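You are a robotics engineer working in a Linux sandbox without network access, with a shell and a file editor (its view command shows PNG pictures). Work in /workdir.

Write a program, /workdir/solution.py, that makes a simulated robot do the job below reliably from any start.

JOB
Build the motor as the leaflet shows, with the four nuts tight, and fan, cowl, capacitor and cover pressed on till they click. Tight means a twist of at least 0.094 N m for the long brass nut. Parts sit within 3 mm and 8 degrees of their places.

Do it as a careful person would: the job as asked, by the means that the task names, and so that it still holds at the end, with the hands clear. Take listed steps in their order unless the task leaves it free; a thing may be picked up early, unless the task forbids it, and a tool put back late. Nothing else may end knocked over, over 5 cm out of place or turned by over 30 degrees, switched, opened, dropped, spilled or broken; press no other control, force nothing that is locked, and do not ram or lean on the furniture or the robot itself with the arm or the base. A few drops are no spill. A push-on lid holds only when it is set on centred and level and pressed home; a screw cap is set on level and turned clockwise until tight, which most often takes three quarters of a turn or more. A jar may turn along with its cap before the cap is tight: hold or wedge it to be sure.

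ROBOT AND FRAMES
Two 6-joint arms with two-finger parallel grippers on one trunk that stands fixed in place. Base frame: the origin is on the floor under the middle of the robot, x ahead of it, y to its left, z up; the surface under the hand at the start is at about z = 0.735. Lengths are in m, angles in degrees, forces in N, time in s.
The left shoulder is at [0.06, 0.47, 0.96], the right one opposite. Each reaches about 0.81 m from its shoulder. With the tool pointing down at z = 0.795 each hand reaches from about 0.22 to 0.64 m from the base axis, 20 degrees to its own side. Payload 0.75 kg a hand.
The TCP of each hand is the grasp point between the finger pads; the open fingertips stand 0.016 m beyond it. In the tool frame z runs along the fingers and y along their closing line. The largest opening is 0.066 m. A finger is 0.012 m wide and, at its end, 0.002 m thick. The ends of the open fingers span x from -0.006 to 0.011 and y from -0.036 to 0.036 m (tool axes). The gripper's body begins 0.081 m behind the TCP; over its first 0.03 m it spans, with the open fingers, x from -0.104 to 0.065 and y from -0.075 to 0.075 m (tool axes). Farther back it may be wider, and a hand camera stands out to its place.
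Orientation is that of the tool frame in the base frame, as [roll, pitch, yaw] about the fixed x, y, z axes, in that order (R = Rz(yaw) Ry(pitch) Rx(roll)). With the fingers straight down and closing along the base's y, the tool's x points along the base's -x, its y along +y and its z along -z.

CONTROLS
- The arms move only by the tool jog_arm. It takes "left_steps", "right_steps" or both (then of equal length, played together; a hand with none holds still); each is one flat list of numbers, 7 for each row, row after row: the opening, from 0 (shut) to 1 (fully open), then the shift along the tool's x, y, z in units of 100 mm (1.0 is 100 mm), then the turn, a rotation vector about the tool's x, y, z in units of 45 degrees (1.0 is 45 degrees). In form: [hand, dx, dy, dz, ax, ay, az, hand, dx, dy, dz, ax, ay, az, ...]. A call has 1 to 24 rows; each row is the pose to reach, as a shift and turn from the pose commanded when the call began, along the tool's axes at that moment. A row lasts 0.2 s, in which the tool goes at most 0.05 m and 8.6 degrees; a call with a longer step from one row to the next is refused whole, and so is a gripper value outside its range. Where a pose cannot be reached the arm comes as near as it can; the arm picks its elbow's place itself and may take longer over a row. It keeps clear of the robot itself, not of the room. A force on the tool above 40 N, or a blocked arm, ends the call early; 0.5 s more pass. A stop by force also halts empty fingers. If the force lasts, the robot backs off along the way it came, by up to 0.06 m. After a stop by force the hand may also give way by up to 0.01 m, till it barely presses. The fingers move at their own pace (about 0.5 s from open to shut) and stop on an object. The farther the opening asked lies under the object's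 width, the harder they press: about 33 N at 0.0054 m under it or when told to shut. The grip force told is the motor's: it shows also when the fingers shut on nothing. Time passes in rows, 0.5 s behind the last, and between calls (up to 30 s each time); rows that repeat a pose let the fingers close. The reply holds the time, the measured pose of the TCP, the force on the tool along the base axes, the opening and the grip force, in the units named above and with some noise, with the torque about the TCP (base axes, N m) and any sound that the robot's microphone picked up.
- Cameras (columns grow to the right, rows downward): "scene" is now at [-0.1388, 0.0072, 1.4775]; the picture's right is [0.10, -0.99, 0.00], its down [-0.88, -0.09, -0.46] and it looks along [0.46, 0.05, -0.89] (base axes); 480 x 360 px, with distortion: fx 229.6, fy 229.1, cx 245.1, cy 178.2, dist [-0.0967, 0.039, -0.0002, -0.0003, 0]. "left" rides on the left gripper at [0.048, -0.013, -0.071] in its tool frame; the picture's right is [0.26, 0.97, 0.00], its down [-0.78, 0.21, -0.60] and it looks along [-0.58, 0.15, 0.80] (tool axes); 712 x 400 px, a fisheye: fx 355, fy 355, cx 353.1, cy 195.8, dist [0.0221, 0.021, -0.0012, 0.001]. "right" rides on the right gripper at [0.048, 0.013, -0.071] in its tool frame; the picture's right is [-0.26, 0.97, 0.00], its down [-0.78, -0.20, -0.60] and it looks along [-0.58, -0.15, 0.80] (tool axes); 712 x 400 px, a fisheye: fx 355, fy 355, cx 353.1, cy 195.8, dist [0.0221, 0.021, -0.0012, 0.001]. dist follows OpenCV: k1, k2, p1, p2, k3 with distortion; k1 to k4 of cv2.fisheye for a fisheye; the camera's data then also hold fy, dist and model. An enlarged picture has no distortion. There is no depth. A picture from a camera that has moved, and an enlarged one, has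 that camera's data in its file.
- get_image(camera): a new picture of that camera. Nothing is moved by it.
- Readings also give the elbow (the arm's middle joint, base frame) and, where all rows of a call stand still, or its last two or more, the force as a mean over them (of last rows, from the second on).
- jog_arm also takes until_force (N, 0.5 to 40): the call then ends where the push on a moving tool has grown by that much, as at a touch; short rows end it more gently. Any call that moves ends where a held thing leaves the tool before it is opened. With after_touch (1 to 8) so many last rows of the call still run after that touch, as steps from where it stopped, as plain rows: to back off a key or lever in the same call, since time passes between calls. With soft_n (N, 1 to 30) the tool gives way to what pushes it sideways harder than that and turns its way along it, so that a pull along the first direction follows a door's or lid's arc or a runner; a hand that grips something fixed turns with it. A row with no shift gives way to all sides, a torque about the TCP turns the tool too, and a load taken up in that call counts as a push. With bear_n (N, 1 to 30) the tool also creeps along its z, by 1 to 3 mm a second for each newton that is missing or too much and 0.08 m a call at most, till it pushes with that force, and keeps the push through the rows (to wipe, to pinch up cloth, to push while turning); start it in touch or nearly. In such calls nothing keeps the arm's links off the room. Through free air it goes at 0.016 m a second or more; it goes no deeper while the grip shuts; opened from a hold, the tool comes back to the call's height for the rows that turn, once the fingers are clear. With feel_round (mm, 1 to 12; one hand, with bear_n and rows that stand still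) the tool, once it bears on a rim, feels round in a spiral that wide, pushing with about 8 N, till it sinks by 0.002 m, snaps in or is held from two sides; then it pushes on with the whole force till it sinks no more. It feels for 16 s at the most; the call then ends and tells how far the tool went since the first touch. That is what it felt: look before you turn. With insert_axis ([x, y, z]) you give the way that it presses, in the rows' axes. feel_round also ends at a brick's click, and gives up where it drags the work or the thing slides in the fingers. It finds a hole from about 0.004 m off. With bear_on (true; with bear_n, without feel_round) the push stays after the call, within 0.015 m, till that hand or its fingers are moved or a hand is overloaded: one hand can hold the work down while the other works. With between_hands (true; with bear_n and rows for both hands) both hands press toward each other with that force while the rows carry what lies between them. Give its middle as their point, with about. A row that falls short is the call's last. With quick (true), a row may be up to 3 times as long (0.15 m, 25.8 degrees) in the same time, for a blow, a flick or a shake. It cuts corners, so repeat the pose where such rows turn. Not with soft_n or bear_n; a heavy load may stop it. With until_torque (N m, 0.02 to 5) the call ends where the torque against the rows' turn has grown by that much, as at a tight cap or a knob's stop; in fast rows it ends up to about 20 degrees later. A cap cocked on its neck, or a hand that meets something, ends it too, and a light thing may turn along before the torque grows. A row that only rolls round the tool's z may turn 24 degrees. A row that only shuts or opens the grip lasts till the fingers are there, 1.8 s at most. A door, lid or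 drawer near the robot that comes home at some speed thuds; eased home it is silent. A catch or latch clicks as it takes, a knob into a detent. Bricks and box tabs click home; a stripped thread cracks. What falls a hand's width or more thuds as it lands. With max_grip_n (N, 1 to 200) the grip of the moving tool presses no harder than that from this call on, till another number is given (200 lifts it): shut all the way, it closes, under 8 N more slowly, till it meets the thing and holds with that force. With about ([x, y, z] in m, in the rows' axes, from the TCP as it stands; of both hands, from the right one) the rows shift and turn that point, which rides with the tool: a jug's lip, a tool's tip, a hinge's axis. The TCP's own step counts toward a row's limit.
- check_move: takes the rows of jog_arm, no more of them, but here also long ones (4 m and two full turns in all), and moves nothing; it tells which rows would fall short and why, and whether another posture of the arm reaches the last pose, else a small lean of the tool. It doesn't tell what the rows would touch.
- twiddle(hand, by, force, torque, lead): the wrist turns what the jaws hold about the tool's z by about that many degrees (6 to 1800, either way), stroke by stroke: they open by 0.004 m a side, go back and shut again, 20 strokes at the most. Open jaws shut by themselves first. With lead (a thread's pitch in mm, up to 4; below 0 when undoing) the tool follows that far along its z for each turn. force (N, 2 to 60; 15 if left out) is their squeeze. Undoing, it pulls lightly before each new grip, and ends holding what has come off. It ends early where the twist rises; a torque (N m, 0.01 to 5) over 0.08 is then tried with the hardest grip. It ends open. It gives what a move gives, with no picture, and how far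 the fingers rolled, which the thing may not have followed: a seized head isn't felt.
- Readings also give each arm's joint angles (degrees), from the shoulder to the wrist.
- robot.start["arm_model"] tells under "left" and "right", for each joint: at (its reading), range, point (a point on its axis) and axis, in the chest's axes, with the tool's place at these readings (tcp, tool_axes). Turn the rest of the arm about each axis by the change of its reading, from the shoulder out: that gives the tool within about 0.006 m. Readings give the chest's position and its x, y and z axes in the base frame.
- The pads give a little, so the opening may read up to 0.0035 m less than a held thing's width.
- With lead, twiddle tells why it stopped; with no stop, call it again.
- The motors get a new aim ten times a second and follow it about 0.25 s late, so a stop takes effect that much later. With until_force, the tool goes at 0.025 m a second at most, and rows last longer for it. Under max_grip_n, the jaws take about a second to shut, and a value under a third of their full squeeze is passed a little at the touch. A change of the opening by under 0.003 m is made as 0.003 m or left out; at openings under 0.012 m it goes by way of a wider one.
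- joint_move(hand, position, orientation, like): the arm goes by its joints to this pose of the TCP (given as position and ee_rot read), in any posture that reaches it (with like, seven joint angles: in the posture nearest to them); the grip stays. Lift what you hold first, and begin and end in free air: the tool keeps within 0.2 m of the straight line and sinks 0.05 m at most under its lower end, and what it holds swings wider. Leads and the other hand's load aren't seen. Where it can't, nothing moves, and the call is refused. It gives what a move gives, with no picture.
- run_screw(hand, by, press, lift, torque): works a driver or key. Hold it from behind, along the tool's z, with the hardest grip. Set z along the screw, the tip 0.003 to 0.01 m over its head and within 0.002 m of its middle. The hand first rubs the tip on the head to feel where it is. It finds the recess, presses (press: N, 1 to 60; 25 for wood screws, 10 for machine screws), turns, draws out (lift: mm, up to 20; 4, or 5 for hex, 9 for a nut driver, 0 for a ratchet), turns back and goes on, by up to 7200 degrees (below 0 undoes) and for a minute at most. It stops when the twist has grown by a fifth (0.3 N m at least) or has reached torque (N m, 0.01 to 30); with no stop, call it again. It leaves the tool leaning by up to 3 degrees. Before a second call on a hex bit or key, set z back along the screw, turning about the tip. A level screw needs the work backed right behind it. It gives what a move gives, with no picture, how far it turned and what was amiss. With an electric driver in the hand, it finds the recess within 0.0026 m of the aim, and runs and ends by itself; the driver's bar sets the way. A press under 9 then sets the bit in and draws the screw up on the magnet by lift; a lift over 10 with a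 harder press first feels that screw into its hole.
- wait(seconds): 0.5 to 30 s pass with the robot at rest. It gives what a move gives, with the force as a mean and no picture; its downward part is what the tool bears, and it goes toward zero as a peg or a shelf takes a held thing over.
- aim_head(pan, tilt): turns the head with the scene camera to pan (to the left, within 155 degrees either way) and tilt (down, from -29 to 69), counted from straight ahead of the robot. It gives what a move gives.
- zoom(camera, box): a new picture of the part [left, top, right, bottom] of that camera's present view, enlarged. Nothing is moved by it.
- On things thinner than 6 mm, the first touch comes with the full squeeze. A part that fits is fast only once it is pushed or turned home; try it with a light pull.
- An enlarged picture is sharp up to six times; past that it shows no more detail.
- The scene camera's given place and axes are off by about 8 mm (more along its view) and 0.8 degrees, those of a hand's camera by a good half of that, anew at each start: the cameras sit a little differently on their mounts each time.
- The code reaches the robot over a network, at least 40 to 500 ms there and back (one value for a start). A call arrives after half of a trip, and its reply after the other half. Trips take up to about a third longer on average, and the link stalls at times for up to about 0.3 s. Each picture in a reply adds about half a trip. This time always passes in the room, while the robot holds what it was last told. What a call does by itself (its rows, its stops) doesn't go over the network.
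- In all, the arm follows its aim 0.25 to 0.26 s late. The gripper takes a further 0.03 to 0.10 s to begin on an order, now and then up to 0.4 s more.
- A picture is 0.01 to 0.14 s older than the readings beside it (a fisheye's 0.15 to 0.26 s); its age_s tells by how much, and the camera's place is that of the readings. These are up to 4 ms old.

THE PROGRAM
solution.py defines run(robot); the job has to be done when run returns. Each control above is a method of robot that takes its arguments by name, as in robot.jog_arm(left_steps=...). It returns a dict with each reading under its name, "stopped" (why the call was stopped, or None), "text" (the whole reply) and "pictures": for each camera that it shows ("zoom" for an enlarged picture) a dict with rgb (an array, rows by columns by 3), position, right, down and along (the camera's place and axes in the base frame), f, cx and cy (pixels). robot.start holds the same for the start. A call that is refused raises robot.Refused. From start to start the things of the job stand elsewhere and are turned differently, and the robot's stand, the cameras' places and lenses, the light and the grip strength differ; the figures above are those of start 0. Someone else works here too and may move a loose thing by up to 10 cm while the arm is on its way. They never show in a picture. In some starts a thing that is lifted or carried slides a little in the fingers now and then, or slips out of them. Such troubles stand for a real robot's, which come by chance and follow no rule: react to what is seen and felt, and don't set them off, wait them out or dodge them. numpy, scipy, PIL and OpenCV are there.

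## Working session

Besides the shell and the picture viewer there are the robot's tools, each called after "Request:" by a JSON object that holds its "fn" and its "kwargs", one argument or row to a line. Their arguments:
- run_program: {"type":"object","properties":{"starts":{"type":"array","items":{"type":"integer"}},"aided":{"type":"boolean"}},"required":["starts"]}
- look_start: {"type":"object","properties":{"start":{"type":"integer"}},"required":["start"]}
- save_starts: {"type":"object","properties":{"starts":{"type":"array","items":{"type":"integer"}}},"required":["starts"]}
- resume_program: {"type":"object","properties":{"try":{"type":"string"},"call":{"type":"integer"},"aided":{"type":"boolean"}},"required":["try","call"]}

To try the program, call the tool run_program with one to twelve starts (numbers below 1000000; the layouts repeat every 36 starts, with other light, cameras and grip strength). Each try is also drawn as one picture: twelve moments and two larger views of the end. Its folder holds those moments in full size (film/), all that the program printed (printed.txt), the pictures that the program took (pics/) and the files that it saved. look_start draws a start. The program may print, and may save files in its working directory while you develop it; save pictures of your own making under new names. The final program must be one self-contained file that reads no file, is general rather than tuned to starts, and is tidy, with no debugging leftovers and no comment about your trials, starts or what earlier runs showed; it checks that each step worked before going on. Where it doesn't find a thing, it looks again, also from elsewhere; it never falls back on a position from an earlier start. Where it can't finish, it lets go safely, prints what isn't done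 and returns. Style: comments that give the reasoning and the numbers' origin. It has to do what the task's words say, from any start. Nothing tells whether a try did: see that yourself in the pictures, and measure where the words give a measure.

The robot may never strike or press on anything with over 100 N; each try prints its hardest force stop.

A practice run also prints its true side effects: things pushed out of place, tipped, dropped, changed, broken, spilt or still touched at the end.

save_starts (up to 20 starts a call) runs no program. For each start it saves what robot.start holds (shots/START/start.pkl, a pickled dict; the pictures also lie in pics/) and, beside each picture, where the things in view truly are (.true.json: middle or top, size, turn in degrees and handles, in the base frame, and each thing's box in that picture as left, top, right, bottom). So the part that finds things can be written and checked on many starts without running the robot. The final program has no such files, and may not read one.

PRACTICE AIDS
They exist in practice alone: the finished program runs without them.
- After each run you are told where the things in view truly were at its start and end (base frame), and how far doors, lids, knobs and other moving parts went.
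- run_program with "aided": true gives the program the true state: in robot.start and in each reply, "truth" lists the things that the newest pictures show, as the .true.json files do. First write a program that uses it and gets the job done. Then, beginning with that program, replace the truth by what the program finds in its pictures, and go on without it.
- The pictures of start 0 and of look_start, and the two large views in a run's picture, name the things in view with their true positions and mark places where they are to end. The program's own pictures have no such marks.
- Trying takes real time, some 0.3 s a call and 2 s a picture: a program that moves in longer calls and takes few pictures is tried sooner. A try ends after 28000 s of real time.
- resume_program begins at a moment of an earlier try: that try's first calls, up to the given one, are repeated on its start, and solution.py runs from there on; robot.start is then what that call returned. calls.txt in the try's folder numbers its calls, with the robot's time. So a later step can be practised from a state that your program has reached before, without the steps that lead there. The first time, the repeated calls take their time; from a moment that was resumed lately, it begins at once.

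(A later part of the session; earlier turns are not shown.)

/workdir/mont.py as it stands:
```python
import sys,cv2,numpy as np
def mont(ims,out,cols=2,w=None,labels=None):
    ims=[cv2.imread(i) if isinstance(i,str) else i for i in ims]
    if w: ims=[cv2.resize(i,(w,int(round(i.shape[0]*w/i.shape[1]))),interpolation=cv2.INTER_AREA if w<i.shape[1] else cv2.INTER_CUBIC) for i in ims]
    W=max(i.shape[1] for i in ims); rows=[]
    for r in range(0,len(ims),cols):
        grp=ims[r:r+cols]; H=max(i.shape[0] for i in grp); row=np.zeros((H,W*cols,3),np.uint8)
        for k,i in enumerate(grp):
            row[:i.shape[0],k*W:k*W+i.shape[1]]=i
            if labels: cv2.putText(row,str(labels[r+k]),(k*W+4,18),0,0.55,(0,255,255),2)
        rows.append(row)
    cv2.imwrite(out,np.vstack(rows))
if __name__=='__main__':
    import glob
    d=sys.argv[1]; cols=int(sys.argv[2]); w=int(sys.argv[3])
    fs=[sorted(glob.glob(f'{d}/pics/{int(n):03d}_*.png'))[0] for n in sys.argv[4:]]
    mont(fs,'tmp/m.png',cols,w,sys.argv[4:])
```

Request:
{"fn": "run_program", "kwargs": {
  "starts": [721,723,727,728,734,735,736,737,738,739]
}}

```text
start 721: the program ran to its end; ended at 112 s after 66 calls; force stops 0; side effects: none; picture: runs/023_start721/film.png
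truly, at the start (base frame, m): wave spring middle [0.367, 0.21, 0.756], turned -90.0 degrees; small ball bearing middle [0.367, 0.27, 0.757], turned -90.0 degrees; small ball bearing middle [0.367, 0.33, 0.757], turned -90.0 degrees; small stator middle [0.356, 0.138, 0.783], turned -14.0 degrees; small rotor middle [0.518, 0.307, 0.81], turned 17.0 degrees; top end shield middle [0.636, 0.225, 0.759], turned 136.0 degrees; tie rod washer middle [0.362, -0.1, 0.756], turned -90.0 degrees; tie rod washer middle [0.362, -0.148, 0.756], turned -90.0 degrees; tie rod washer middle [0.362, -0.196, 0.756], turned -90.0 degrees; tie rod washer middle [0.362, -0.244, 0.756], turned -90.0 degrees; long brass nut middle [0.393, -0.215, 0.756], turned -38.0 degrees; long brass nut middle [0.59, 0.045, 0.756], turned -46.0 degrees; long brass nut middle [0.637, -0.24, 0.756], turned 98.0 degrees; long brass nut middle [0.337, -0.322, 0.756], turned 6.0 degrees; cooling fan middle [0.479, -0.167, 0.754], turned -153.0 degrees; fan cowl middle [0.611, 0.107, 0.763], turned -105.0 degrees
truly, at the end (base frame, m): wave spring middle [0.367, 0.21, 0.756], turned -90.0 degrees; small ball bearing middle [0.367, 0.27, 0.757], turned -90.0 degrees; small ball bearing middle [0.367, 0.33, 0.757], turned -90.0 degrees; small stator middle [0.356, 0.138, 0.783], turned -14.0 degrees; small rotor middle [0.518, 0.307, 0.81], turned 17.0 degrees; top end shield middle [0.636, 0.225, 0.759], turned 136.0 degrees; tie rod washer middle [0.362, -0.1, 0.756], turned -90.0 degrees; tie rod washer middle [0.362, -0.148, 0.756], turned -90.0 degrees; tie rod washer middle [0.362, -0.196, 0.756], turned -90.0 degrees; tie rod washer middle [0.362, -0.244, 0.756], turned -90.0 degrees; slinger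 ring middle [0.577, 0.33, 0.755], turned -90.0 degrees; long brass nut middle [0.393, -0.215, 0.756], turned -38.0 degrees; long brass nut middle [0.59, 0.045, 0.756], turned -46.0 degrees; long brass nut middle [0.337, -0.322, 0.756], turned 6.0 degrees; cooling fan middle [0.479, -0.167, 0.754], turned -153.0 degrees; fan cowl middle [0.611, 0.107, 0.763], turned -105.0 degrees
missing [] t=112
calls 67 real 151 cpu 22

start 723: the program ran to its end; ended at 71 s after 64 calls; force stops 0; side effects: none; picture: runs/023_start723/film.png
truly, at the start (base frame, m): wave spring middle [0.317, 0.26, 0.756], turned -90.0 degrees; small ball bearing middle [0.317, 0.32, 0.757], turned -90.0 degrees; small ball bearing middle [0.317, 0.38, 0.757], turned -90.0 degrees; small stator middle [0.593, 0.017, 0.783], turned -117.0 degrees; small rotor middle [0.387, 0.474, 0.81], turned -90.0 degrees; top end shield middle [0.576, 0.138, 0.759], turned 92.0 degrees; tie rod washer middle [0.312, -0.05, 0.756], turned -90.0 degrees; tie rod washer middle [0.312, -0.098, 0.756], turned -90.0 degrees; tie rod washer middle [0.312, -0.146, 0.756], turned -90.0 degrees; tie rod washer middle [0.312, -0.194, 0.756], turned -90.0 degrees; slinger ring middle [0.527, 0.38, 0.755], turned -90.0 degrees; long brass nut middle [0.386, -0.018, 0.756], turned -151.0 degrees; long brass nut middle [0.52, -0.017, 0.756], turned -62.0 degrees; long brass nut middle [0.259, -0.16, 0.744], turned 103.0 degrees; long brass nut middle [0.328, -0.015, 0.756], turned -105.0 degrees; cooling fan middle [0.296, -0.278, 0.754], turned -138.0 degrees
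truly, at the end (base frame, m): wave spring middle [0.317, 0.26, 0.756], turned -90.0 degrees; small ball bearing middle [0.317, 0.32, 0.757], turned -90.0 degrees; small ball bearing middle [0.317, 0.38, 0.757], turned -90.0 degrees; small stator middle [0.593, 0.017, 0.783], turned -117.0 degrees; small rotor middle [0.387, 0.474, 0.81], turned -90.0 degrees; top end shield middle [0.576, 0.138, 0.759], turned 92.0 degrees; tie rod washer middle [0.312, -0.05, 0.756], turned -90.0 degrees; tie rod washer middle [0.312, -0.098, 0.756], turned -90.0 degrees; tie rod washer middle [0.312, -0.146, 0.756], turned -90.0 degrees; tie rod washer middle [0.312, -0.194, 0.756], turned -90.0 degrees; slinger ring middle [0.527, 0.38, 0.755], turned -90.0 degrees; long brass nut middle [0.386, -0.018, 0.756], turned -151.0 degrees; long brass nut middle [0.52, -0.017, 0.756], turned -62.0 degrees; long brass nut middle [0.259, -0.16, 0.744], turned 103.0 degrees; long brass nut middle [0.328, -0.015, 0.756], turned -105.0 degrees; cooling fan middle [0.296, -0.278, 0.754], turned -138.0 degrees
missing [] t=70
calls 65 real 134 cpu 21

start 727: the program ran to its end; ended at 83 s after 64 calls; force stops 0; side effects: none; picture: runs/023_start727/film.png
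truly, at the start (base frame, m): wave spring middle [0.417, 0.11, 0.756], turned -90.0 degrees; small ball bearing middle [0.417, 0.17, 0.757], turned -90.0 degrees; small ball bearing middle [0.417, 0.23, 0.757], turned -90.0 degrees; small stator middle [0.408, 0.025, 0.783], turned -6.0 degrees; small rotor middle [0.53, 0.26, 0.81], turned -84.0 degrees; top end shield middle [0.691, 0.302, 0.759], turned -122.0 degrees; tie rod washer middle [0.412, -0.2, 0.756], turned -90.0 degrees; tie rod washer middle [0.412, -0.248, 0.756], turned -90.0 degrees; tie rod washer middle [0.412, -0.296, 0.756], turned -90.0 degrees; tie rod washer middle [0.412, -0.344, 0.756], turned -90.0 degrees; slinger ring middle [0.627, 0.23, 0.755], turned -90.0 degrees; long brass nut middle [0.491, 0.108, 0.756], turned -147.0 degrees; long brass nut middle [0.408, -0.043, 0.756], turned -44.0 degrees; long brass nut middle [0.37, -0.105, 0.756], turned -180.0 degrees; cooling fan middle [0.67, -0.181, 0.754], turned -117.0 degrees; fan cowl middle [0.62, -0.308, 0.763], turned 143.0 degrees
truly, at the end (base frame, m): wave spring middle [0.417, 0.11, 0.756], turned -90.0 degrees; small ball bearing middle [0.417, 0.17, 0.757], turned -90.0 degrees; small ball bearing middle [0.417, 0.23, 0.757], turned -90.0 degrees; small stator middle [0.408, 0.025, 0.783], turned -6.0 degrees; small rotor middle [0.53, 0.26, 0.81], turned -84.0 degrees; top end shield middle [0.691, 0.302, 0.759], turned -122.0 degrees; tie rod washer middle [0.412, -0.2, 0.756], turned -90.0 degrees; tie rod washer middle [0.412, -0.248, 0.756], turned -90.0 degrees; tie rod washer middle [0.412, -0.296, 0.756], turned -90.0 degrees; tie rod washer middle [0.412, -0.344, 0.756], turned -90.0 degrees; slinger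 ring middle [0.627, 0.23, 0.755], turned -90.0 degrees; long brass nut middle [0.491, 0.108, 0.756], turned -147.0 degrees; long brass nut middle [0.408, -0.043, 0.756], turned -44.0 degrees; long brass nut middle [0.37, -0.105, 0.756], turned -180.0 degrees; cooling fan middle [0.67, -0.181, 0.754], turned -117.0 degrees; fan cowl middle [0.62, -0.308, 0.763], turned 143.0 degrees
missing [] t=80
calls 65 real 130 cpu 21

start 728: the program ran to its end; ended at 102 s after 66 calls; force stops 0; side effects: none; picture: runs/023_start728/film.png
truly, at the start (base frame, m): wave spring middle [0.317, 0.16, 0.756], turned -90.0 degrees; small ball bearing middle [0.317, 0.22, 0.757], turned -90.0 degrees; small ball bearing middle [0.317, 0.28, 0.757], turned -90.0 degrees; small stator middle [0.474, 0.2, 0.783], turned 100.0 degrees; small rotor middle [0.457, 0.305, 0.81], turned -155.0 degrees; top end shield middle [0.609, 0.213, 0.755], turned 168.0 degrees; tie rod washer middle [0.312, -0.15, 0.756], turned -90.0 degrees; tie rod washer middle [0.312, -0.198, 0.756], turned -90.0 degrees; tie rod washer middle [0.312, -0.246, 0.756], turned -90.0 degrees; tie rod washer middle [0.312, -0.294, 0.756], turned -90.0 degrees; slinger ring middle [0.527, 0.28, 0.755], turned -90.0 degrees; long brass nut middle [0.259, -0.336, 0.744], turned -105.0 degrees; long brass nut middle [0.437, -0.121, 0.756], turned 120.0 degrees; long brass nut middle [0.279, 0.003, 0.756], turned -96.0 degrees; long brass nut middle [0.45, -0.238, 0.756], turned -164.0 degrees; cooling fan middle [0.582, 0.028, 0.754], turned 43.0 degrees
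truly, at the end (base frame, m): wave spring middle [0.317, 0.16, 0.756], turned -90.0 degrees; small ball bearing middle [0.317, 0.22, 0.757], turned -90.0 degrees; small ball bearing middle [0.317, 0.28, 0.757], turned -90.0 degrees; small stator middle [0.474, 0.2, 0.783], turned 100.0 degrees; small rotor middle [0.457, 0.305, 0.81], turned -155.0 degrees; top end shield middle [0.609, 0.213, 0.755], turned 168.0 degrees; tie rod washer middle [0.312, -0.15, 0.756], turned -90.0 degrees; tie rod washer middle [0.312, -0.198, 0.756], turned -90.0 degrees; tie rod washer middle [0.312, -0.246, 0.756], turned -90.0 degrees; tie rod washer middle [0.312, -0.294, 0.756], turned -90.0 degrees; slinger ring middle [0.527, 0.28, 0.755], turned -90.0 degrees; long brass nut middle [0.259, -0.336, 0.744], turned -105.0 degrees; long brass nut middle [0.437, -0.121, 0.756], turned 120.0 degrees; long brass nut middle [0.279, 0.003, 0.756], turned -96.0 degrees; long brass nut middle [0.45, -0.238, 0.756], turned -164.0 degrees; cooling fan middle [0.582, 0.028, 0.754], turned 43.0 degrees
missing [] t=102
calls 67 real 155 cpu 23

start 734: the program ran to its end; ended at 110 s after 66 calls; force stops 0; side effects: none; picture: runs/023_start734/film.png
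truly, at the start (base frame, m): wave spring middle [0.317, 0.16, 0.756], turned -90.0 degrees; small ball bearing middle [0.317, 0.22, 0.757], turned -90.0 degrees; small ball bearing middle [0.317, 0.28, 0.757], turned -90.0 degrees; small stator middle [0.391, 0.189, 0.783], turned 54.0 degrees; small rotor middle [0.462, 0.261, 0.81], turned 178.0 degrees; top end shield middle [0.59, 0.225, 0.759], turned 176.0 degrees; tie rod washer middle [0.312, -0.15, 0.756], turned -90.0 degrees; tie rod washer middle [0.312, -0.198, 0.756], turned -90.0 degrees; tie rod washer middle [0.312, -0.246, 0.756], turned -90.0 degrees; tie rod washer middle [0.312, -0.294, 0.756], turned -90.0 degrees; slinger ring middle [0.527, 0.28, 0.755], turned -90.0 degrees; long brass nut middle [0.284, -0.059, 0.756], turned 144.0 degrees; long brass nut middle [0.483, -0.252, 0.756], turned -161.0 degrees; long brass nut middle [0.452, -0.117, 0.756], turned -133.0 degrees; long brass nut middle [0.469, -0.205, 0.756], turned -131.0 degrees; cooling fan middle [0.591, 0.078, 0.754], turned 107.0 degrees
truly, at the end (base frame, m): wave spring middle [0.317, 0.16, 0.756], turned -90.0 degrees; small ball bearing middle [0.317, 0.22, 0.757], turned -90.0 degrees; small ball bearing middle [0.317, 0.28, 0.757], turned -90.0 degrees; small stator middle [0.391, 0.189, 0.783], turned 54.0 degrees; small rotor middle [0.462, 0.261, 0.81], turned 178.0 degrees; top end shield middle [0.59, 0.225, 0.759], turned 176.0 degrees; tie rod washer middle [0.312, -0.15, 0.756], turned -90.0 degrees; tie rod washer middle [0.312, -0.198, 0.756], turned -90.0 degrees; tie rod washer middle [0.312, -0.246, 0.756], turned -90.0 degrees; tie rod washer middle [0.312, -0.294, 0.756], turned -90.0 degrees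; slinger ring middle [0.527, 0.28, 0.755], turned -90.0 degrees; long brass nut middle [0.284, -0.059, 0.756], turned 144.0 degrees; long brass nut middle [0.483, -0.252, 0.756], turned -161.0 degrees; long brass nut middle [0.452, -0.117, 0.756], turned -133.0 degrees; long brass nut middle [0.469, -0.205, 0.756], turned -131.0 degrees; cooling fan middle [0.591, 0.078, 0.754], turned 107.0 degrees
missing [] t=109
calls 67 real 171 cpu 21

start 735: the program ran to its end; ended at 79 s after 64 calls; force stops 0; side effects: none; picture: runs/023_start735/film.png
truly, at the start (base frame, m): wave spring middle [0.317, 0.06, 0.756], turned -90.0 degrees; small ball bearing middle [0.317, 0.12, 0.757], turned -90.0 degrees; small ball bearing middle [0.317, 0.18, 0.757], turned -90.0 degrees; small stator middle [0.393, 0.053, 0.783], turned -161.0 degrees; small rotor middle [0.329, 0.233, 0.81], turned -4.0 degrees; top end shield middle [0.572, 0.073, 0.759], turned -154.0 degrees; tie rod washer middle [0.312, -0.25, 0.756], turned -90.0 degrees; tie rod washer middle [0.312, -0.298, 0.756], turned -90.0 degrees; tie rod washer middle [0.312, -0.346, 0.756], turned -90.0 degrees; tie rod washer middle [0.312, -0.394, 0.756], turned -90.0 degrees; slinger ring middle [0.527, 0.18, 0.755], turned -90.0 degrees; long brass nut middle [0.275, -0.48, 0.756], turned 94.0 degrees; long brass nut middle [0.407, -0.277, 0.756], turned -52.0 degrees; long brass nut middle [0.606, -0.226, 0.744], turned -59.0 degrees; long brass nut middle [0.367, -0.478, 0.756], turned 147.0 degrees; cooling fan middle [0.319, -0.111, 0.754], turned -97.0 degrees
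truly, at the end (base frame, m): wave spring middle [0.317, 0.06, 0.756], turned -90.0 degrees; small ball bearing middle [0.317, 0.12, 0.757], turned -90.0 degrees; small ball bearing middle [0.317, 0.18, 0.757], turned -90.0 degrees; small stator middle [0.393, 0.053, 0.783], turned -161.0 degrees; small rotor middle [0.329, 0.233, 0.81], turned -4.0 degrees; top end shield middle [0.572, 0.073, 0.759], turned -154.0 degrees; tie rod washer middle [0.312, -0.25, 0.756], turned -90.0 degrees; tie rod washer middle [0.312, -0.298, 0.756], turned -90.0 degrees; tie rod washer middle [0.312, -0.346, 0.756], turned -90.0 degrees; tie rod washer middle [0.312, -0.394, 0.756], turned -90.0 degrees; slinger ring middle [0.527, 0.18, 0.755], turned -90.0 degrees; long brass nut middle [0.275, -0.48, 0.756], turned 94.0 degrees; long brass nut middle [0.407, -0.277, 0.756], turned -52.0 degrees; long brass nut middle [0.367, -0.478, 0.756], turned 147.0 degrees; cooling fan middle [0.319, -0.111, 0.754], turned -97.0 degrees; fan cowl middle [0.482, -0.348, 0.763], turned 51.0 degrees
missing [] t=77
calls 65 real 151 cpu 22

start 736: the program ran to its end; ended at 73 s after 64 calls; force stops 0; side effects: none; picture: runs/023_start736/film.png
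truly, at the start (base frame, m): wave spring middle [0.367, 0.11, 0.756], turned -90.0 degrees; small ball bearing middle [0.367, 0.17, 0.757], turned -90.0 degrees; small ball bearing middle [0.367, 0.23, 0.757], turned -90.0 degrees; small stator middle [0.326, 0.035, 0.783], turned -135.0 degrees; small rotor middle [0.489, 0.32, 0.81], turned -165.0 degrees; top end shield middle [0.465, 0.144, 0.759], turned -161.0 degrees; tie rod washer middle [0.362, -0.2, 0.756], turned -90.0 degrees; tie rod washer middle [0.362, -0.248, 0.756], turned -90.0 degrees; tie rod washer middle [0.362, -0.296, 0.756], turned -90.0 degrees; tie rod washer middle [0.362, -0.344, 0.756], turned -90.0 degrees; slinger ring middle [0.577, 0.23, 0.755], turned -90.0 degrees; long brass nut middle [0.641, -0.299, 0.756], turned 129.0 degrees; long brass nut middle [0.588, -0.19, 0.756], turned -42.0 degrees; long brass nut middle [0.606, -0.412, 0.756], turned -129.0 degrees; long brass nut middle [0.439, -0.24, 0.756], turned 118.0 degrees; cooling fan middle [0.346, -0.079, 0.754], turned 105.0 degrees
truly, at the end (base frame, m): wave spring middle [0.367, 0.11, 0.756], turned -90.0 degrees; small ball bearing middle [0.367, 0.17, 0.757], turned -90.0 degrees; small ball bearing middle [0.367, 0.23, 0.757], turned -90.0 degrees; small stator middle [0.326, 0.035, 0.783], turned -135.0 degrees; small rotor middle [0.489, 0.32, 0.81], turned -165.0 degrees; top end shield middle [0.465, 0.144, 0.759], turned -161.0 degrees; tie rod washer middle [0.362, -0.2, 0.756], turned -90.0 degrees; tie rod washer middle [0.362, -0.248, 0.756], turned -90.0 degrees; tie rod washer middle [0.362, -0.296, 0.756], turned -90.0 degrees; tie rod washer middle [0.362, -0.344, 0.756], turned -90.0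 degrees; slinger ring middle [0.577, 0.23, 0.755], turned -90.0 degrees; long brass nut middle [0.606, -0.412, 0.756], turned -129.0 degrees; long brass nut middle [0.439, -0.24, 0.756], turned 118.0 degrees; cooling fan middle [0.346, -0.079, 0.754], turned 105.0 degrees; fan cowl middle [0.426, -0.427, 0.763], turned -116.0 degrees; white capacitor middle [0.64, -0.164, 0.773], turned -17.0 degrees
missing [] t=72
calls 65 real 151 cpu 24

start 737: the program ran to its end; ended at 95 s after 66 calls; force stops 0; side effects: none; picture: runs/023_start737/film.png
truly, at the start (base frame, m): wave spring middle [0.317, 0.21, 0.756], turned -90.0 degrees; small ball bearing middle [0.317, 0.27, 0.757], turned -90.0 degrees; small ball bearing middle [0.317, 0.33, 0.757], turned -90.0 degrees; small stator middle [0.594, 0.352, 0.783], turned -148.0 degrees; small rotor middle [0.473, 0.319, 0.81], turned -11.0 degrees; top end shield middle [0.616, 0.058, 0.752], turned 6.0 degrees; tie rod washer middle [0.312, -0.1, 0.756], turned -90.0 degrees; tie rod washer middle [0.312, -0.148, 0.756], turned -90.0 degrees; tie rod washer middle [0.312, -0.196, 0.756], turned -90.0 degrees; tie rod washer middle [0.312, -0.244, 0.756], turned -90.0 degrees; long brass nut middle [0.301, 0.065, 0.756], turned 148.0 degrees; long brass nut middle [0.501, -0.15, 0.756], turned -28.0 degrees; long brass nut middle [0.552, -0.278, 0.756], turned -26.0 degrees; long brass nut middle [0.394, -0.212, 0.756], turned -101.0 degrees; cooling fan middle [0.399, 0.228, 0.754], turned 22.0 degrees; fan cowl middle [0.307, -0.323, 0.763], turned -56.0 degrees
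truly, at the end (base frame, m): wave spring middle [0.317, 0.21, 0.756], turned -90.0 degrees; small ball bearing middle [0.317, 0.27, 0.757], turned -90.0 degrees; small ball bearing middle [0.317, 0.33, 0.757], turned -90.0 degrees; small stator middle [0.594, 0.352, 0.783], turned -148.0 degrees; small rotor middle [0.473, 0.319, 0.81], turned -11.0 degrees; top end shield middle [0.616, 0.058, 0.752], turned 6.0 degrees; tie rod washer middle [0.312, -0.1, 0.756], turned -90.0 degrees; tie rod washer middle [0.312, -0.148, 0.756], turned -90.0 degrees; tie rod washer middle [0.312, -0.196, 0.756], turned -90.0 degrees; tie rod washer middle [0.312, -0.244, 0.756], turned -90.0 degrees; long brass nut middle [0.301, 0.065, 0.756], turned 148.0 degrees; long brass nut middle [0.501, -0.15, 0.756], turned -28.0 degrees; long brass nut middle [0.552, -0.278, 0.756], turned -26.0 degrees; long brass nut middle [0.394, -0.212, 0.756], turned -101.0 degrees; cooling fan middle [0.399, 0.228, 0.754], turned 22.0 degrees; fan cowl middle [0.307, -0.323, 0.763], turned -56.0 degrees
missing [] t=94
calls 67 real 147 cpu 22

start 738: the program ran to its end; ended at 86 s after 64 calls; force stops 0; side effects: none; picture: runs/023_start738/film.png
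truly, at the start (base frame, m): wave spring middle [0.317, 0.16, 0.756], turned -90.0 degrees; small ball bearing middle [0.317, 0.22, 0.757], turned -90.0 degrees; small ball bearing middle [0.317, 0.28, 0.757], turned -90.0 degrees; small stator middle [0.615, -0.085, 0.779], turned -96.0 degrees; small rotor middle [0.58, 0.291, 0.81], turned 180.0 degrees; top end shield middle [0.293, 0.09, 0.759], turned -99.0 degrees; tie rod washer middle [0.312, -0.15, 0.756], turned -90.0 degrees; tie rod washer middle [0.312, -0.198, 0.756], turned -90.0 degrees; tie rod washer middle [0.312, -0.246, 0.756], turned -90.0 degrees; tie rod washer middle [0.312, -0.294, 0.756], turned -90.0 degrees; slinger ring middle [0.527, 0.28, 0.755], turned -90.0 degrees; long brass nut middle [0.532, -0.116, 0.756], turned -115.0 degrees; long brass nut middle [0.536, -0.17, 0.756], turned -31.0 degrees; long brass nut middle [0.358, -0.326, 0.756], turned -105.0 degrees; cooling fan middle [0.445, -0.224, 0.754], turned -138.0 degrees; fan cowl middle [0.294, -0.077, 0.763], turned -83.0 degrees
truly, at the end (base frame, m): wave spring middle [0.317, 0.16, 0.756], turned -90.0 degrees; small ball bearing middle [0.317, 0.22, 0.757], turned -90.0 degrees; small ball bearing middle [0.317, 0.28, 0.757], turned -90.0 degrees; small stator middle [0.615, -0.085, 0.779], turned -96.0 degrees; small rotor middle [0.58, 0.291, 0.81], turned 180.0 degrees; top end shield middle [0.293, 0.09, 0.759], turned -99.0 degrees; tie rod washer middle [0.312, -0.15, 0.756], turned -90.0 degrees; tie rod washer middle [0.312, -0.198, 0.756], turned -90.0 degrees; tie rod washer middle [0.312, -0.246, 0.756], turned -90.0 degrees; tie rod washer middle [0.312, -0.294, 0.756], turned -90.0 degrees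; slinger ring middle [0.527, 0.28, 0.755], turned -90.0 degrees; long brass nut middle [0.532, -0.116, 0.756], turned -115.0 degrees; long brass nut middle [0.536, -0.17, 0.756], turned -31.0 degrees; long brass nut middle [0.529, 0.021, 0.756], turned 13.0 degrees; long brass nut middle [0.358, -0.326, 0.756], turned -105.0 degrees; cooling fan middle [0.445, -0.224, 0.754], turned -138.0 degrees
missing [] t=82
calls 65 real 143 cpu 22

start 739: the program ran to its end; ended at 81 s after 64 calls; force stops 0; side effects: none; picture: runs/023_start739/film.png
truly, at the start (base frame, m): wave spring middle [0.317, 0.06, 0.756], turned -90.0 degrees; small ball bearing middle [0.317, 0.12, 0.757], turned -90.0 degrees; small ball bearing middle [0.317, 0.18, 0.757], turned -90.0 degrees; small stator middle [0.315, -0.081, 0.783], turned -118.0 degrees; small rotor middle [0.33, 0.226, 0.81], turned 64.0 degrees; top end shield middle [0.445, 0.065, 0.759], turned -76.0 degrees; tie rod washer middle [0.312, -0.25, 0.756], turned -90.0 degrees; tie rod washer middle [0.312, -0.298, 0.756], turned -90.0 degrees; tie rod washer middle [0.312, -0.346, 0.756], turned -90.0 degrees; tie rod washer middle [0.312, -0.394, 0.756], turned -90.0 degrees; slinger ring middle [0.527, 0.18, 0.755], turned -90.0 degrees; long brass nut middle [0.36, 0.024, 0.756], turned 45.0 degrees; long brass nut middle [0.385, -0.268, 0.756], turned -73.0 degrees; long brass nut middle [0.361, -0.369, 0.756], turned 83.0 degrees; cooling fan middle [0.568, -0.438, 0.754], turned 80.0 degrees; fan cowl middle [0.594, -0.114, 0.763], turned -16.0 degrees
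truly, at the end (base frame, m): wave spring middle [0.317, 0.06, 0.756], turned -90.0 degrees; small ball bearing middle [0.317, 0.12, 0.757], turned -90.0 degrees; small ball bearing middle [0.317, 0.18, 0.757], turned -90.0 degrees; small stator middle [0.315, -0.081, 0.783], turned -118.0 degrees; small rotor middle [0.33, 0.226, 0.81], turned 64.0 degrees; top end shield middle [0.445, 0.065, 0.759], turned -76.0 degrees; tie rod washer middle [0.312, -0.25, 0.756], turned -90.0 degrees; tie rod washer middle [0.312, -0.298, 0.756], turned -90.0 degrees; tie rod washer middle [0.312, -0.346, 0.756], turned -90.0 degrees; tie rod washer middle [0.312, -0.394, 0.756], turned -90.0 degrees; slinger ring middle [0.527, 0.18, 0.755], turned -90.0 degrees; long brass nut middle [0.518, -0.068, 0.756], turned -112.0 degrees; long brass nut middle [0.36, 0.024, 0.756], turned 45.0 degrees; long brass nut middle [0.385, -0.268, 0.756], turned -73.0 degrees; long brass nut middle [0.361, -0.369, 0.756], turned 83.0 degrees; cooling fan middle [0.568, -0.438, 0.754], turned 80.0 degrees
missing [] t=79
calls 65 real 153 cpu 21
```

```bash
cd /workdir && ls && wc -l src/*.py && ls tmp/lay*.pkl && cat build.py && nproc
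```

```text
an1.py
an10.py
an11.py
an2.py
an3.py
an4.py
an5.py
an6.py
an7.py
an8.py
an9.py
ba0.py
ba1.py
base1.py
boxfit.py
brief.sh
build.py
ci.py
dev.py
devlog.py
ed.py
ef.py
exp1.py
exp10.py
exp11.py
exp12.py
exp2.py
exp3.py
exp4.py
exp5.py
exp6.py
exp7.py
exp8.py
exp9.py
fing.py
jl.py
kerr.py
kfit.py
kfit2.py
kin.py
lib0.py
mock.py
mont.py
parts1.py
pics
plant.py
plant2.py
plant3.py
pr.sh
prof.py
replay.py
runs
sagfit.py
setup0.py
shots
showv.py
solution.py
src
src_v1
src_v2
src_v3
src_v4
src_v5
src_v6
src_v7
src_v8
st2.py
start0
stiff.py
surv.py
tmp
tr.py
trk.py
wstat.py
   129 src/m1_geom.py
   291 src/m2_vision.py
   180 src/m3_shapes.py
   307 src/m4_arm.py
   622 src/m5_plan.py
   234 src/m6_find.py
    92 src/m7_setup.py
   254 src/m8_look.py
   400 src/m9_a_fit.py
   151 src/m9_b_job.py
  2660 total
tmp/lay0.pkl
tmp/lay10.pkl
tmp/lay11.pkl
tmp/lay12.pkl
tmp/lay13.pkl
tmp/lay18.pkl
tmp/lay2.pkl
tmp/lay3.pkl
tmp/lay4.pkl
tmp/lay5.pkl
tmp/lay6.pkl
tmp/lay8.pkl
tmp/lay9.pkl
"""python3 build.py [exp.py ...] [RUN:checkpoint]: concatenates src modules (+ dev logging, an experiment, a saved state) into solution.py"""
import glob,sys,pickle,re
t='\n\n\n'.join(open(f).read().strip('\n') for f in sorted(glob.glob('/workdir/src/m[0-9]_*.py')))+'\n'
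if len(sys.argv)>1:
    t+='\n\n'+open('/workdir/devlog.py').read()+'\nSTATE=None\n'
    for f in sys.argv[1:]:
        if ':' in f:
            run,name=f.split(':'); d=glob.glob(f'/workdir/runs/{run}*')[-1]; log,notes=pickle.load(open(d+'/log.pkl','rb'))
            i,_,k=[n for n in notes if n[1]=='checkpoint' and n[2]['name']==name][-1]
            L=[l for l in open(d+'/calls.txt') if re.match(r'\s*\d',l)]; off=len(L)-(len(log)-1)
            print(d.split('/')[-1],'log index',i,'time',log[i][2]['time_s'],'->',L[i+off-1][:100].strip())
            t+=f"\nSTATE={k['state']!r}\n"
        elif '=' in f: t+='\n'+f+'\n'
        else: t+='\n\n'+open(f).read()
open('/workdir/solution.py','w').write(t); compile(t,'s','exec'); print(len(t.split('\n')),'lines')
2
```

```bash
cd /workdir && cat mock.py
```

```text
"""python3 mock.py LAYOUT...: the whole job against an ideal kinematic robot with perfect sight (checks flow and planning only)"""
from dev import *
import builtins,traceback,io,os
src=open('devlog.py').read(); exec(src[src.index('def describe'):])
KK={k.name:k for k in KIT}; VERB=os.environ.get('V')
log0=load2('017_start0')[0]; START=log0[0][2]
class Mock:
    class Refused(Exception): pass
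    def __init__(s,M,L):
        s.M=M; s.t=0; s.calls=0; s.pics=0; s.cmd={k:rest_joints(k) for k in SHOULDER}; s.q=dict(s.cmd); s.w={k:.066 for k in SHOULDER}; s.block=0; s.fz=0; s.heard=None; s.arms={}; s.rise=0
        s.start=s.reply(); s.start['pictures']={k:{**p,'rgb':np.zeros((400,712,3),np.uint8)} for k,p in START['pictures'].items()}; s.minapart=(1,0)
    def note(s,*a,**k): pass
    def reply(s):
        r={'stopped':None,'text':'','time_s':s.t}
        for k in SHOULDER:
            T=forward(k,s.q[k]); r.update({k+'_position':T[:3,3].tolist(),k+'_ee_rot':Rotation.from_matrix(T[:3,:3]).as_euler('xyz',degrees=True).tolist(),k+'_gripper_width':s.w[k],k+'_contact_force':[0,0,s.fz],k+'_ft_torque':[0,0,0],k+'_finger_force':0,k+'_joint angles':[0]*7})
        if s.heard: r['heard']=s.heard; s.heard=None
        s.calls+=1; s.t+=.3; return r
    def settle(s,k):
        a=s.arms.get(k); c=s.cmd[k]+(a.sag(s.q[k]) if a else 0); c=s.cmd[k]+(a.sag(c) if a else 0); s.q[k]=np.clip(s.q[k],c-Arm.PLAY,c+Arm.PLAY)
    def joint_move(s,hand,position,orientation,like): s.cmd[hand]=joints_for(hand,pose(position,Rotation.from_euler('xyz',orientation,degrees=True).as_matrix())); s.settle(hand); s.t+=2; return s.reply()
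    def wait(s,seconds): s.t+=seconds; return s.reply()
    def jog_arm(s,**k):
        side='left' if 'left_steps' in k else 'right'; rows=np.reshape(k[side+'_steps'],(-1,7)); T0=forward(side,s.cmd[side]); assert len(rows)<=24; last=np.zeros(7)
        for r in rows:
            assert np.linalg.norm(r[1:4]-last[1:4])<=.5 and np.linalg.norm(rot_vector(rot(r[4:]*45*DEG)@rot(last[4:]*45*DEG).T))<8.6*DEG; last=r
            s.cmd[side]=joints_for(side,T0@nudged(np.eye(4),np.r_[r[1:4]*.1,r[4:]*45*DEG])); s.settle(side); w=max(r[0]*.066,s.block if r[0]==0 else 0); s.t+=.2+(.6 if abs(w-s.w[side])>.002 else 0); s.w[side]=w
            if len(s.arms)==2: s.minapart=min(s.minapart,(apart(*[arm_balls(a,s.q[a.side]) for a in s.arms.values()]),s.t))
        if s.rise and 'max_grip_n' not in k and rows[-1][0]==0: s.w[side]+=.001
        s.t+=.5; return s.reply()
def job(n):
    seed,n=divmod(n,100); rng=np.random.default_rng(seed*100+n); M,L=pickle.load(open(f'tmp/lay{n}.pkl','rb')); R=Mock(M,L); G=vars(sys.modules['dev']); G['describe']=describe; out=[]
    G['print']=(builtins.print if VERB else lambda *a,**k: out.append(' '.join(map(str,a))))
    class H:
        def __init__(s,link): s.stand=pose(-M)
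        def views(s): R.t+=3; return []
    def cal(arm,stand):
        arm.geometry=Geometry(arm.side,stand); R.arms[arm.side]=arm; R.t+=30
        if seed: arm.geometry._set(np.r_[rng.normal(0,1.8*DEG,6),np.zeros(12)])
        arm.eye=arm.given_eye=inverse(tr(arm.side,START))@arm.lens.given
    class S:
        def __init__(s,b,views): s.b=b
        def run(s,believed,enough):
            if not hasattr(s.b,'ever'): s.b.ever=[Part(KK[k],T) for k,T in L]; believed=s.b.ever
            s.b.parts+=[p for p in believed if p in s.b.ever]; return []
    class V:
        def __init__(s,arm): s.tool=arm.tool; s.camera=arm.tool@arm.eye; s.blockers=[]; R.pics+=1; R.t+=.5
        def outline(s,*a): return [[0]*99]
    G.update(Head=H,calibrate=cal,Search=S,fit=lambda items,T,*a,**k:(T,.9),seek=lambda v,sh,g,*a,**k:(g[0],.9)); Arm.look=lambda s,*a: V(s)
    class Mech(MechanicReal):
        nz={}
        def grip(s,plan,T,way): R.block=plan.grasp.width-.7*MM; super().grip(plan,T,way)
        def let_go(s,plan): R.block=0; R.rise=0; super().let_go(plan)
        def stroke(s,plan,z,sinks,steps):
            g=plan.goal; R.block=12.2*MM; s.nz[g]=max(s.nz.get(g,127.7*MM)-LEAD,g.home); R.rise=s.nz[g]<=g.home; return super().stroke(plan,z,sinks,steps)
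        def measure(s,part,views,doubt,guesses):
            if not part.fitted: return part.pose,.9
            g=[g for _,gs in s.steps for g in gs if g.part is part][0]
            z=s.nz.get(g,127.7*MM) if g.kind is NUT else g.home+(2.4*MM+g.slack*(g.kind is not SPRING) if (g.clicks or seed>1) and not getattr(g,'tamped',0) else 0)
            return g.pose(z,guesses[0][:3,:3]),.9
        def watch(s,arm,part,poses):
            super().watch(arm,part,poses)
            if len(s.eyes)<2: G['print']('no watcher',part.kind.name,arm.side)
        def tamp(s,g,w,f): g.tamped=1; R.click=g.clicks; super().tamp(g,w,f); R.click=0
    def bear(s,point,force):
        R.fz=force; R.heard='snap' if force>17 and getattr(R,'click',0) else None; s.drive([s.aim]*4)
    Arm.bear=bear; G['Mechanic']=Mech
    def leaf(site): Mech.steps=leafletReal(site); return list(Mech.steps)
    G['leaflet']=leaf; t0=time.time()
    try: run(R)
    except Exception: out.append(traceback.format_exc())
    builtins.print('==',seed,n,M[:2],'sim %.0f s, calls %d, pics %d, cpu %.0f, arms apart %.0f at %.0f'%(R.t,R.calls,R.pics,time.time()-t0,R.minapart[0]/MM,R.minapart[1]))
    last=''
    for l in out:
        w=l.split(); key=' '.join(w[2:]) if w[0] in('plan','touch') else ''
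        if w[0] in('plan','touch','carry'):
            if (float(w[w.index('cost')+1])>8 or 'spot' in l) and key!=last: builtins.print(l)
            last=key
        elif not l.startswith(' ') and w[0] not in('nut',) and 'missing []' not in l: builtins.print(l[:1500])
MechanicReal,leafletReal=Mechanic,leaflet
for n in map(int,sys.argv[1:]): job(n)
```

```bash
cd /workdir && for s in 721 723 727 728 734 735 736 737 738 739; do n=$((s%36)); cp runs/023_start$s/lay.pkl tmp/lay$n.pkl; done; ls tmp/lay*.pkl | wc -l; cat dev.py | head -30; (python3 -u mock.py 1 3 7 8 14 > tmp/mockA.txt 2>&1 &); (python3 -u mock.py 15 16 17 18 19 > tmp/mockB.txt 2>&1 &); sleep 1; echo started
```

```text
20
import glob,pickle,json,sys,time
from mont import mont
for f in sorted(glob.glob('/workdir/src/m[0-9]_*.py')): exec(compile(open(f).read(),f,'exec'))
np.set_printoptions(precision=2,suppress=True,linewidth=200)
from scipy.optimize import least_squares
def load(d): return pickle.load(open(glob.glob(f'/workdir/runs/{d}/log.pkl')[0],'rb'))
def jr(side,rep):
    m=1 if side=='right' else -1
    return np.radians(np.array(rep[side+'_joint angles'])[[0,1,3,4,5,6]]*[m,1,1,m,1,m])
def tr(side,rep): return pose(rep[side+'_position'],Rotation.from_euler('xyz',rep[side+'_ee_rot'],degrees=True).as_matrix())
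def paint(view,items,s=1,gamma=1.0):
    im=cv2.resize(view.rgb[:,:,::-1],None,fx=s,fy=s,interpolation=cv2.INTER_CUBIC)
    if gamma!=1: im=(255*(im/255.)**gamma).astype(np.uint8)
    cols=[(0,255,0),(0,0,255),(255,255,0),(255,0,255),(0,255,255)]
    for k,(shape,T) in enumerate(items):
        for u,v in view.outline(shape,T)[1]: cv2.circle(im,(int(round(((u+.5)*s-.5)*16)),int(round(((v+.5)*s-.5)*16))),14,cols[k%5],-1,cv2.LINE_AA,4)
    return im
def d6(d): return f"{d[:3]*1000} {np.degrees(d[3:])}"
def bundle(items,make,D,reaches,spread,fixed=(),verbose=True):
    """items: list of dict(view,T,key,arg); poses shared by key; make(D,arg)->Shape. Joint fit of dims and poses."""
    keys=[k for k in D if k not in fixed]; D=dict(D); pk=sorted(set(i['key'] for i in items),key=str); T0={i['key']:i['T'] for i in items}; T=dict(T0)
    for reach in reaches:
        A=[];B=[];W=[];S=[]
        for it in items:
            v=it['view']; X=T[it['key']]; sh=make(D,it.get('arg')); eye=apply(inverse(X),v.camera[:3,3])
            P0,tg=sh.outline(eye); P=apply(X,P0); uv=v.project(P); ok=~sh.hides(P0,eye,0.1*MM)&v.contains(uv)&~v.blocked(P)
            if ok.sum()<6: continue
            P=P[ok]; uv=uv[ok]; al=unit(v.project(P+1e-4*tg[ok]@X[:3,:3].T)-uv); n=np.c_[al[:,1],-al[:,0]]
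            sc=v.pixels_per_metre(P.mean(0)); off,st=v.edges_near(uv,n,max(2,reach*sc))
            pull=np.column_stack([((v.project(P+d)-uv)*n).sum(1)/1e-4 for d in 1e-4*np.eye(3)])/sc
started
```

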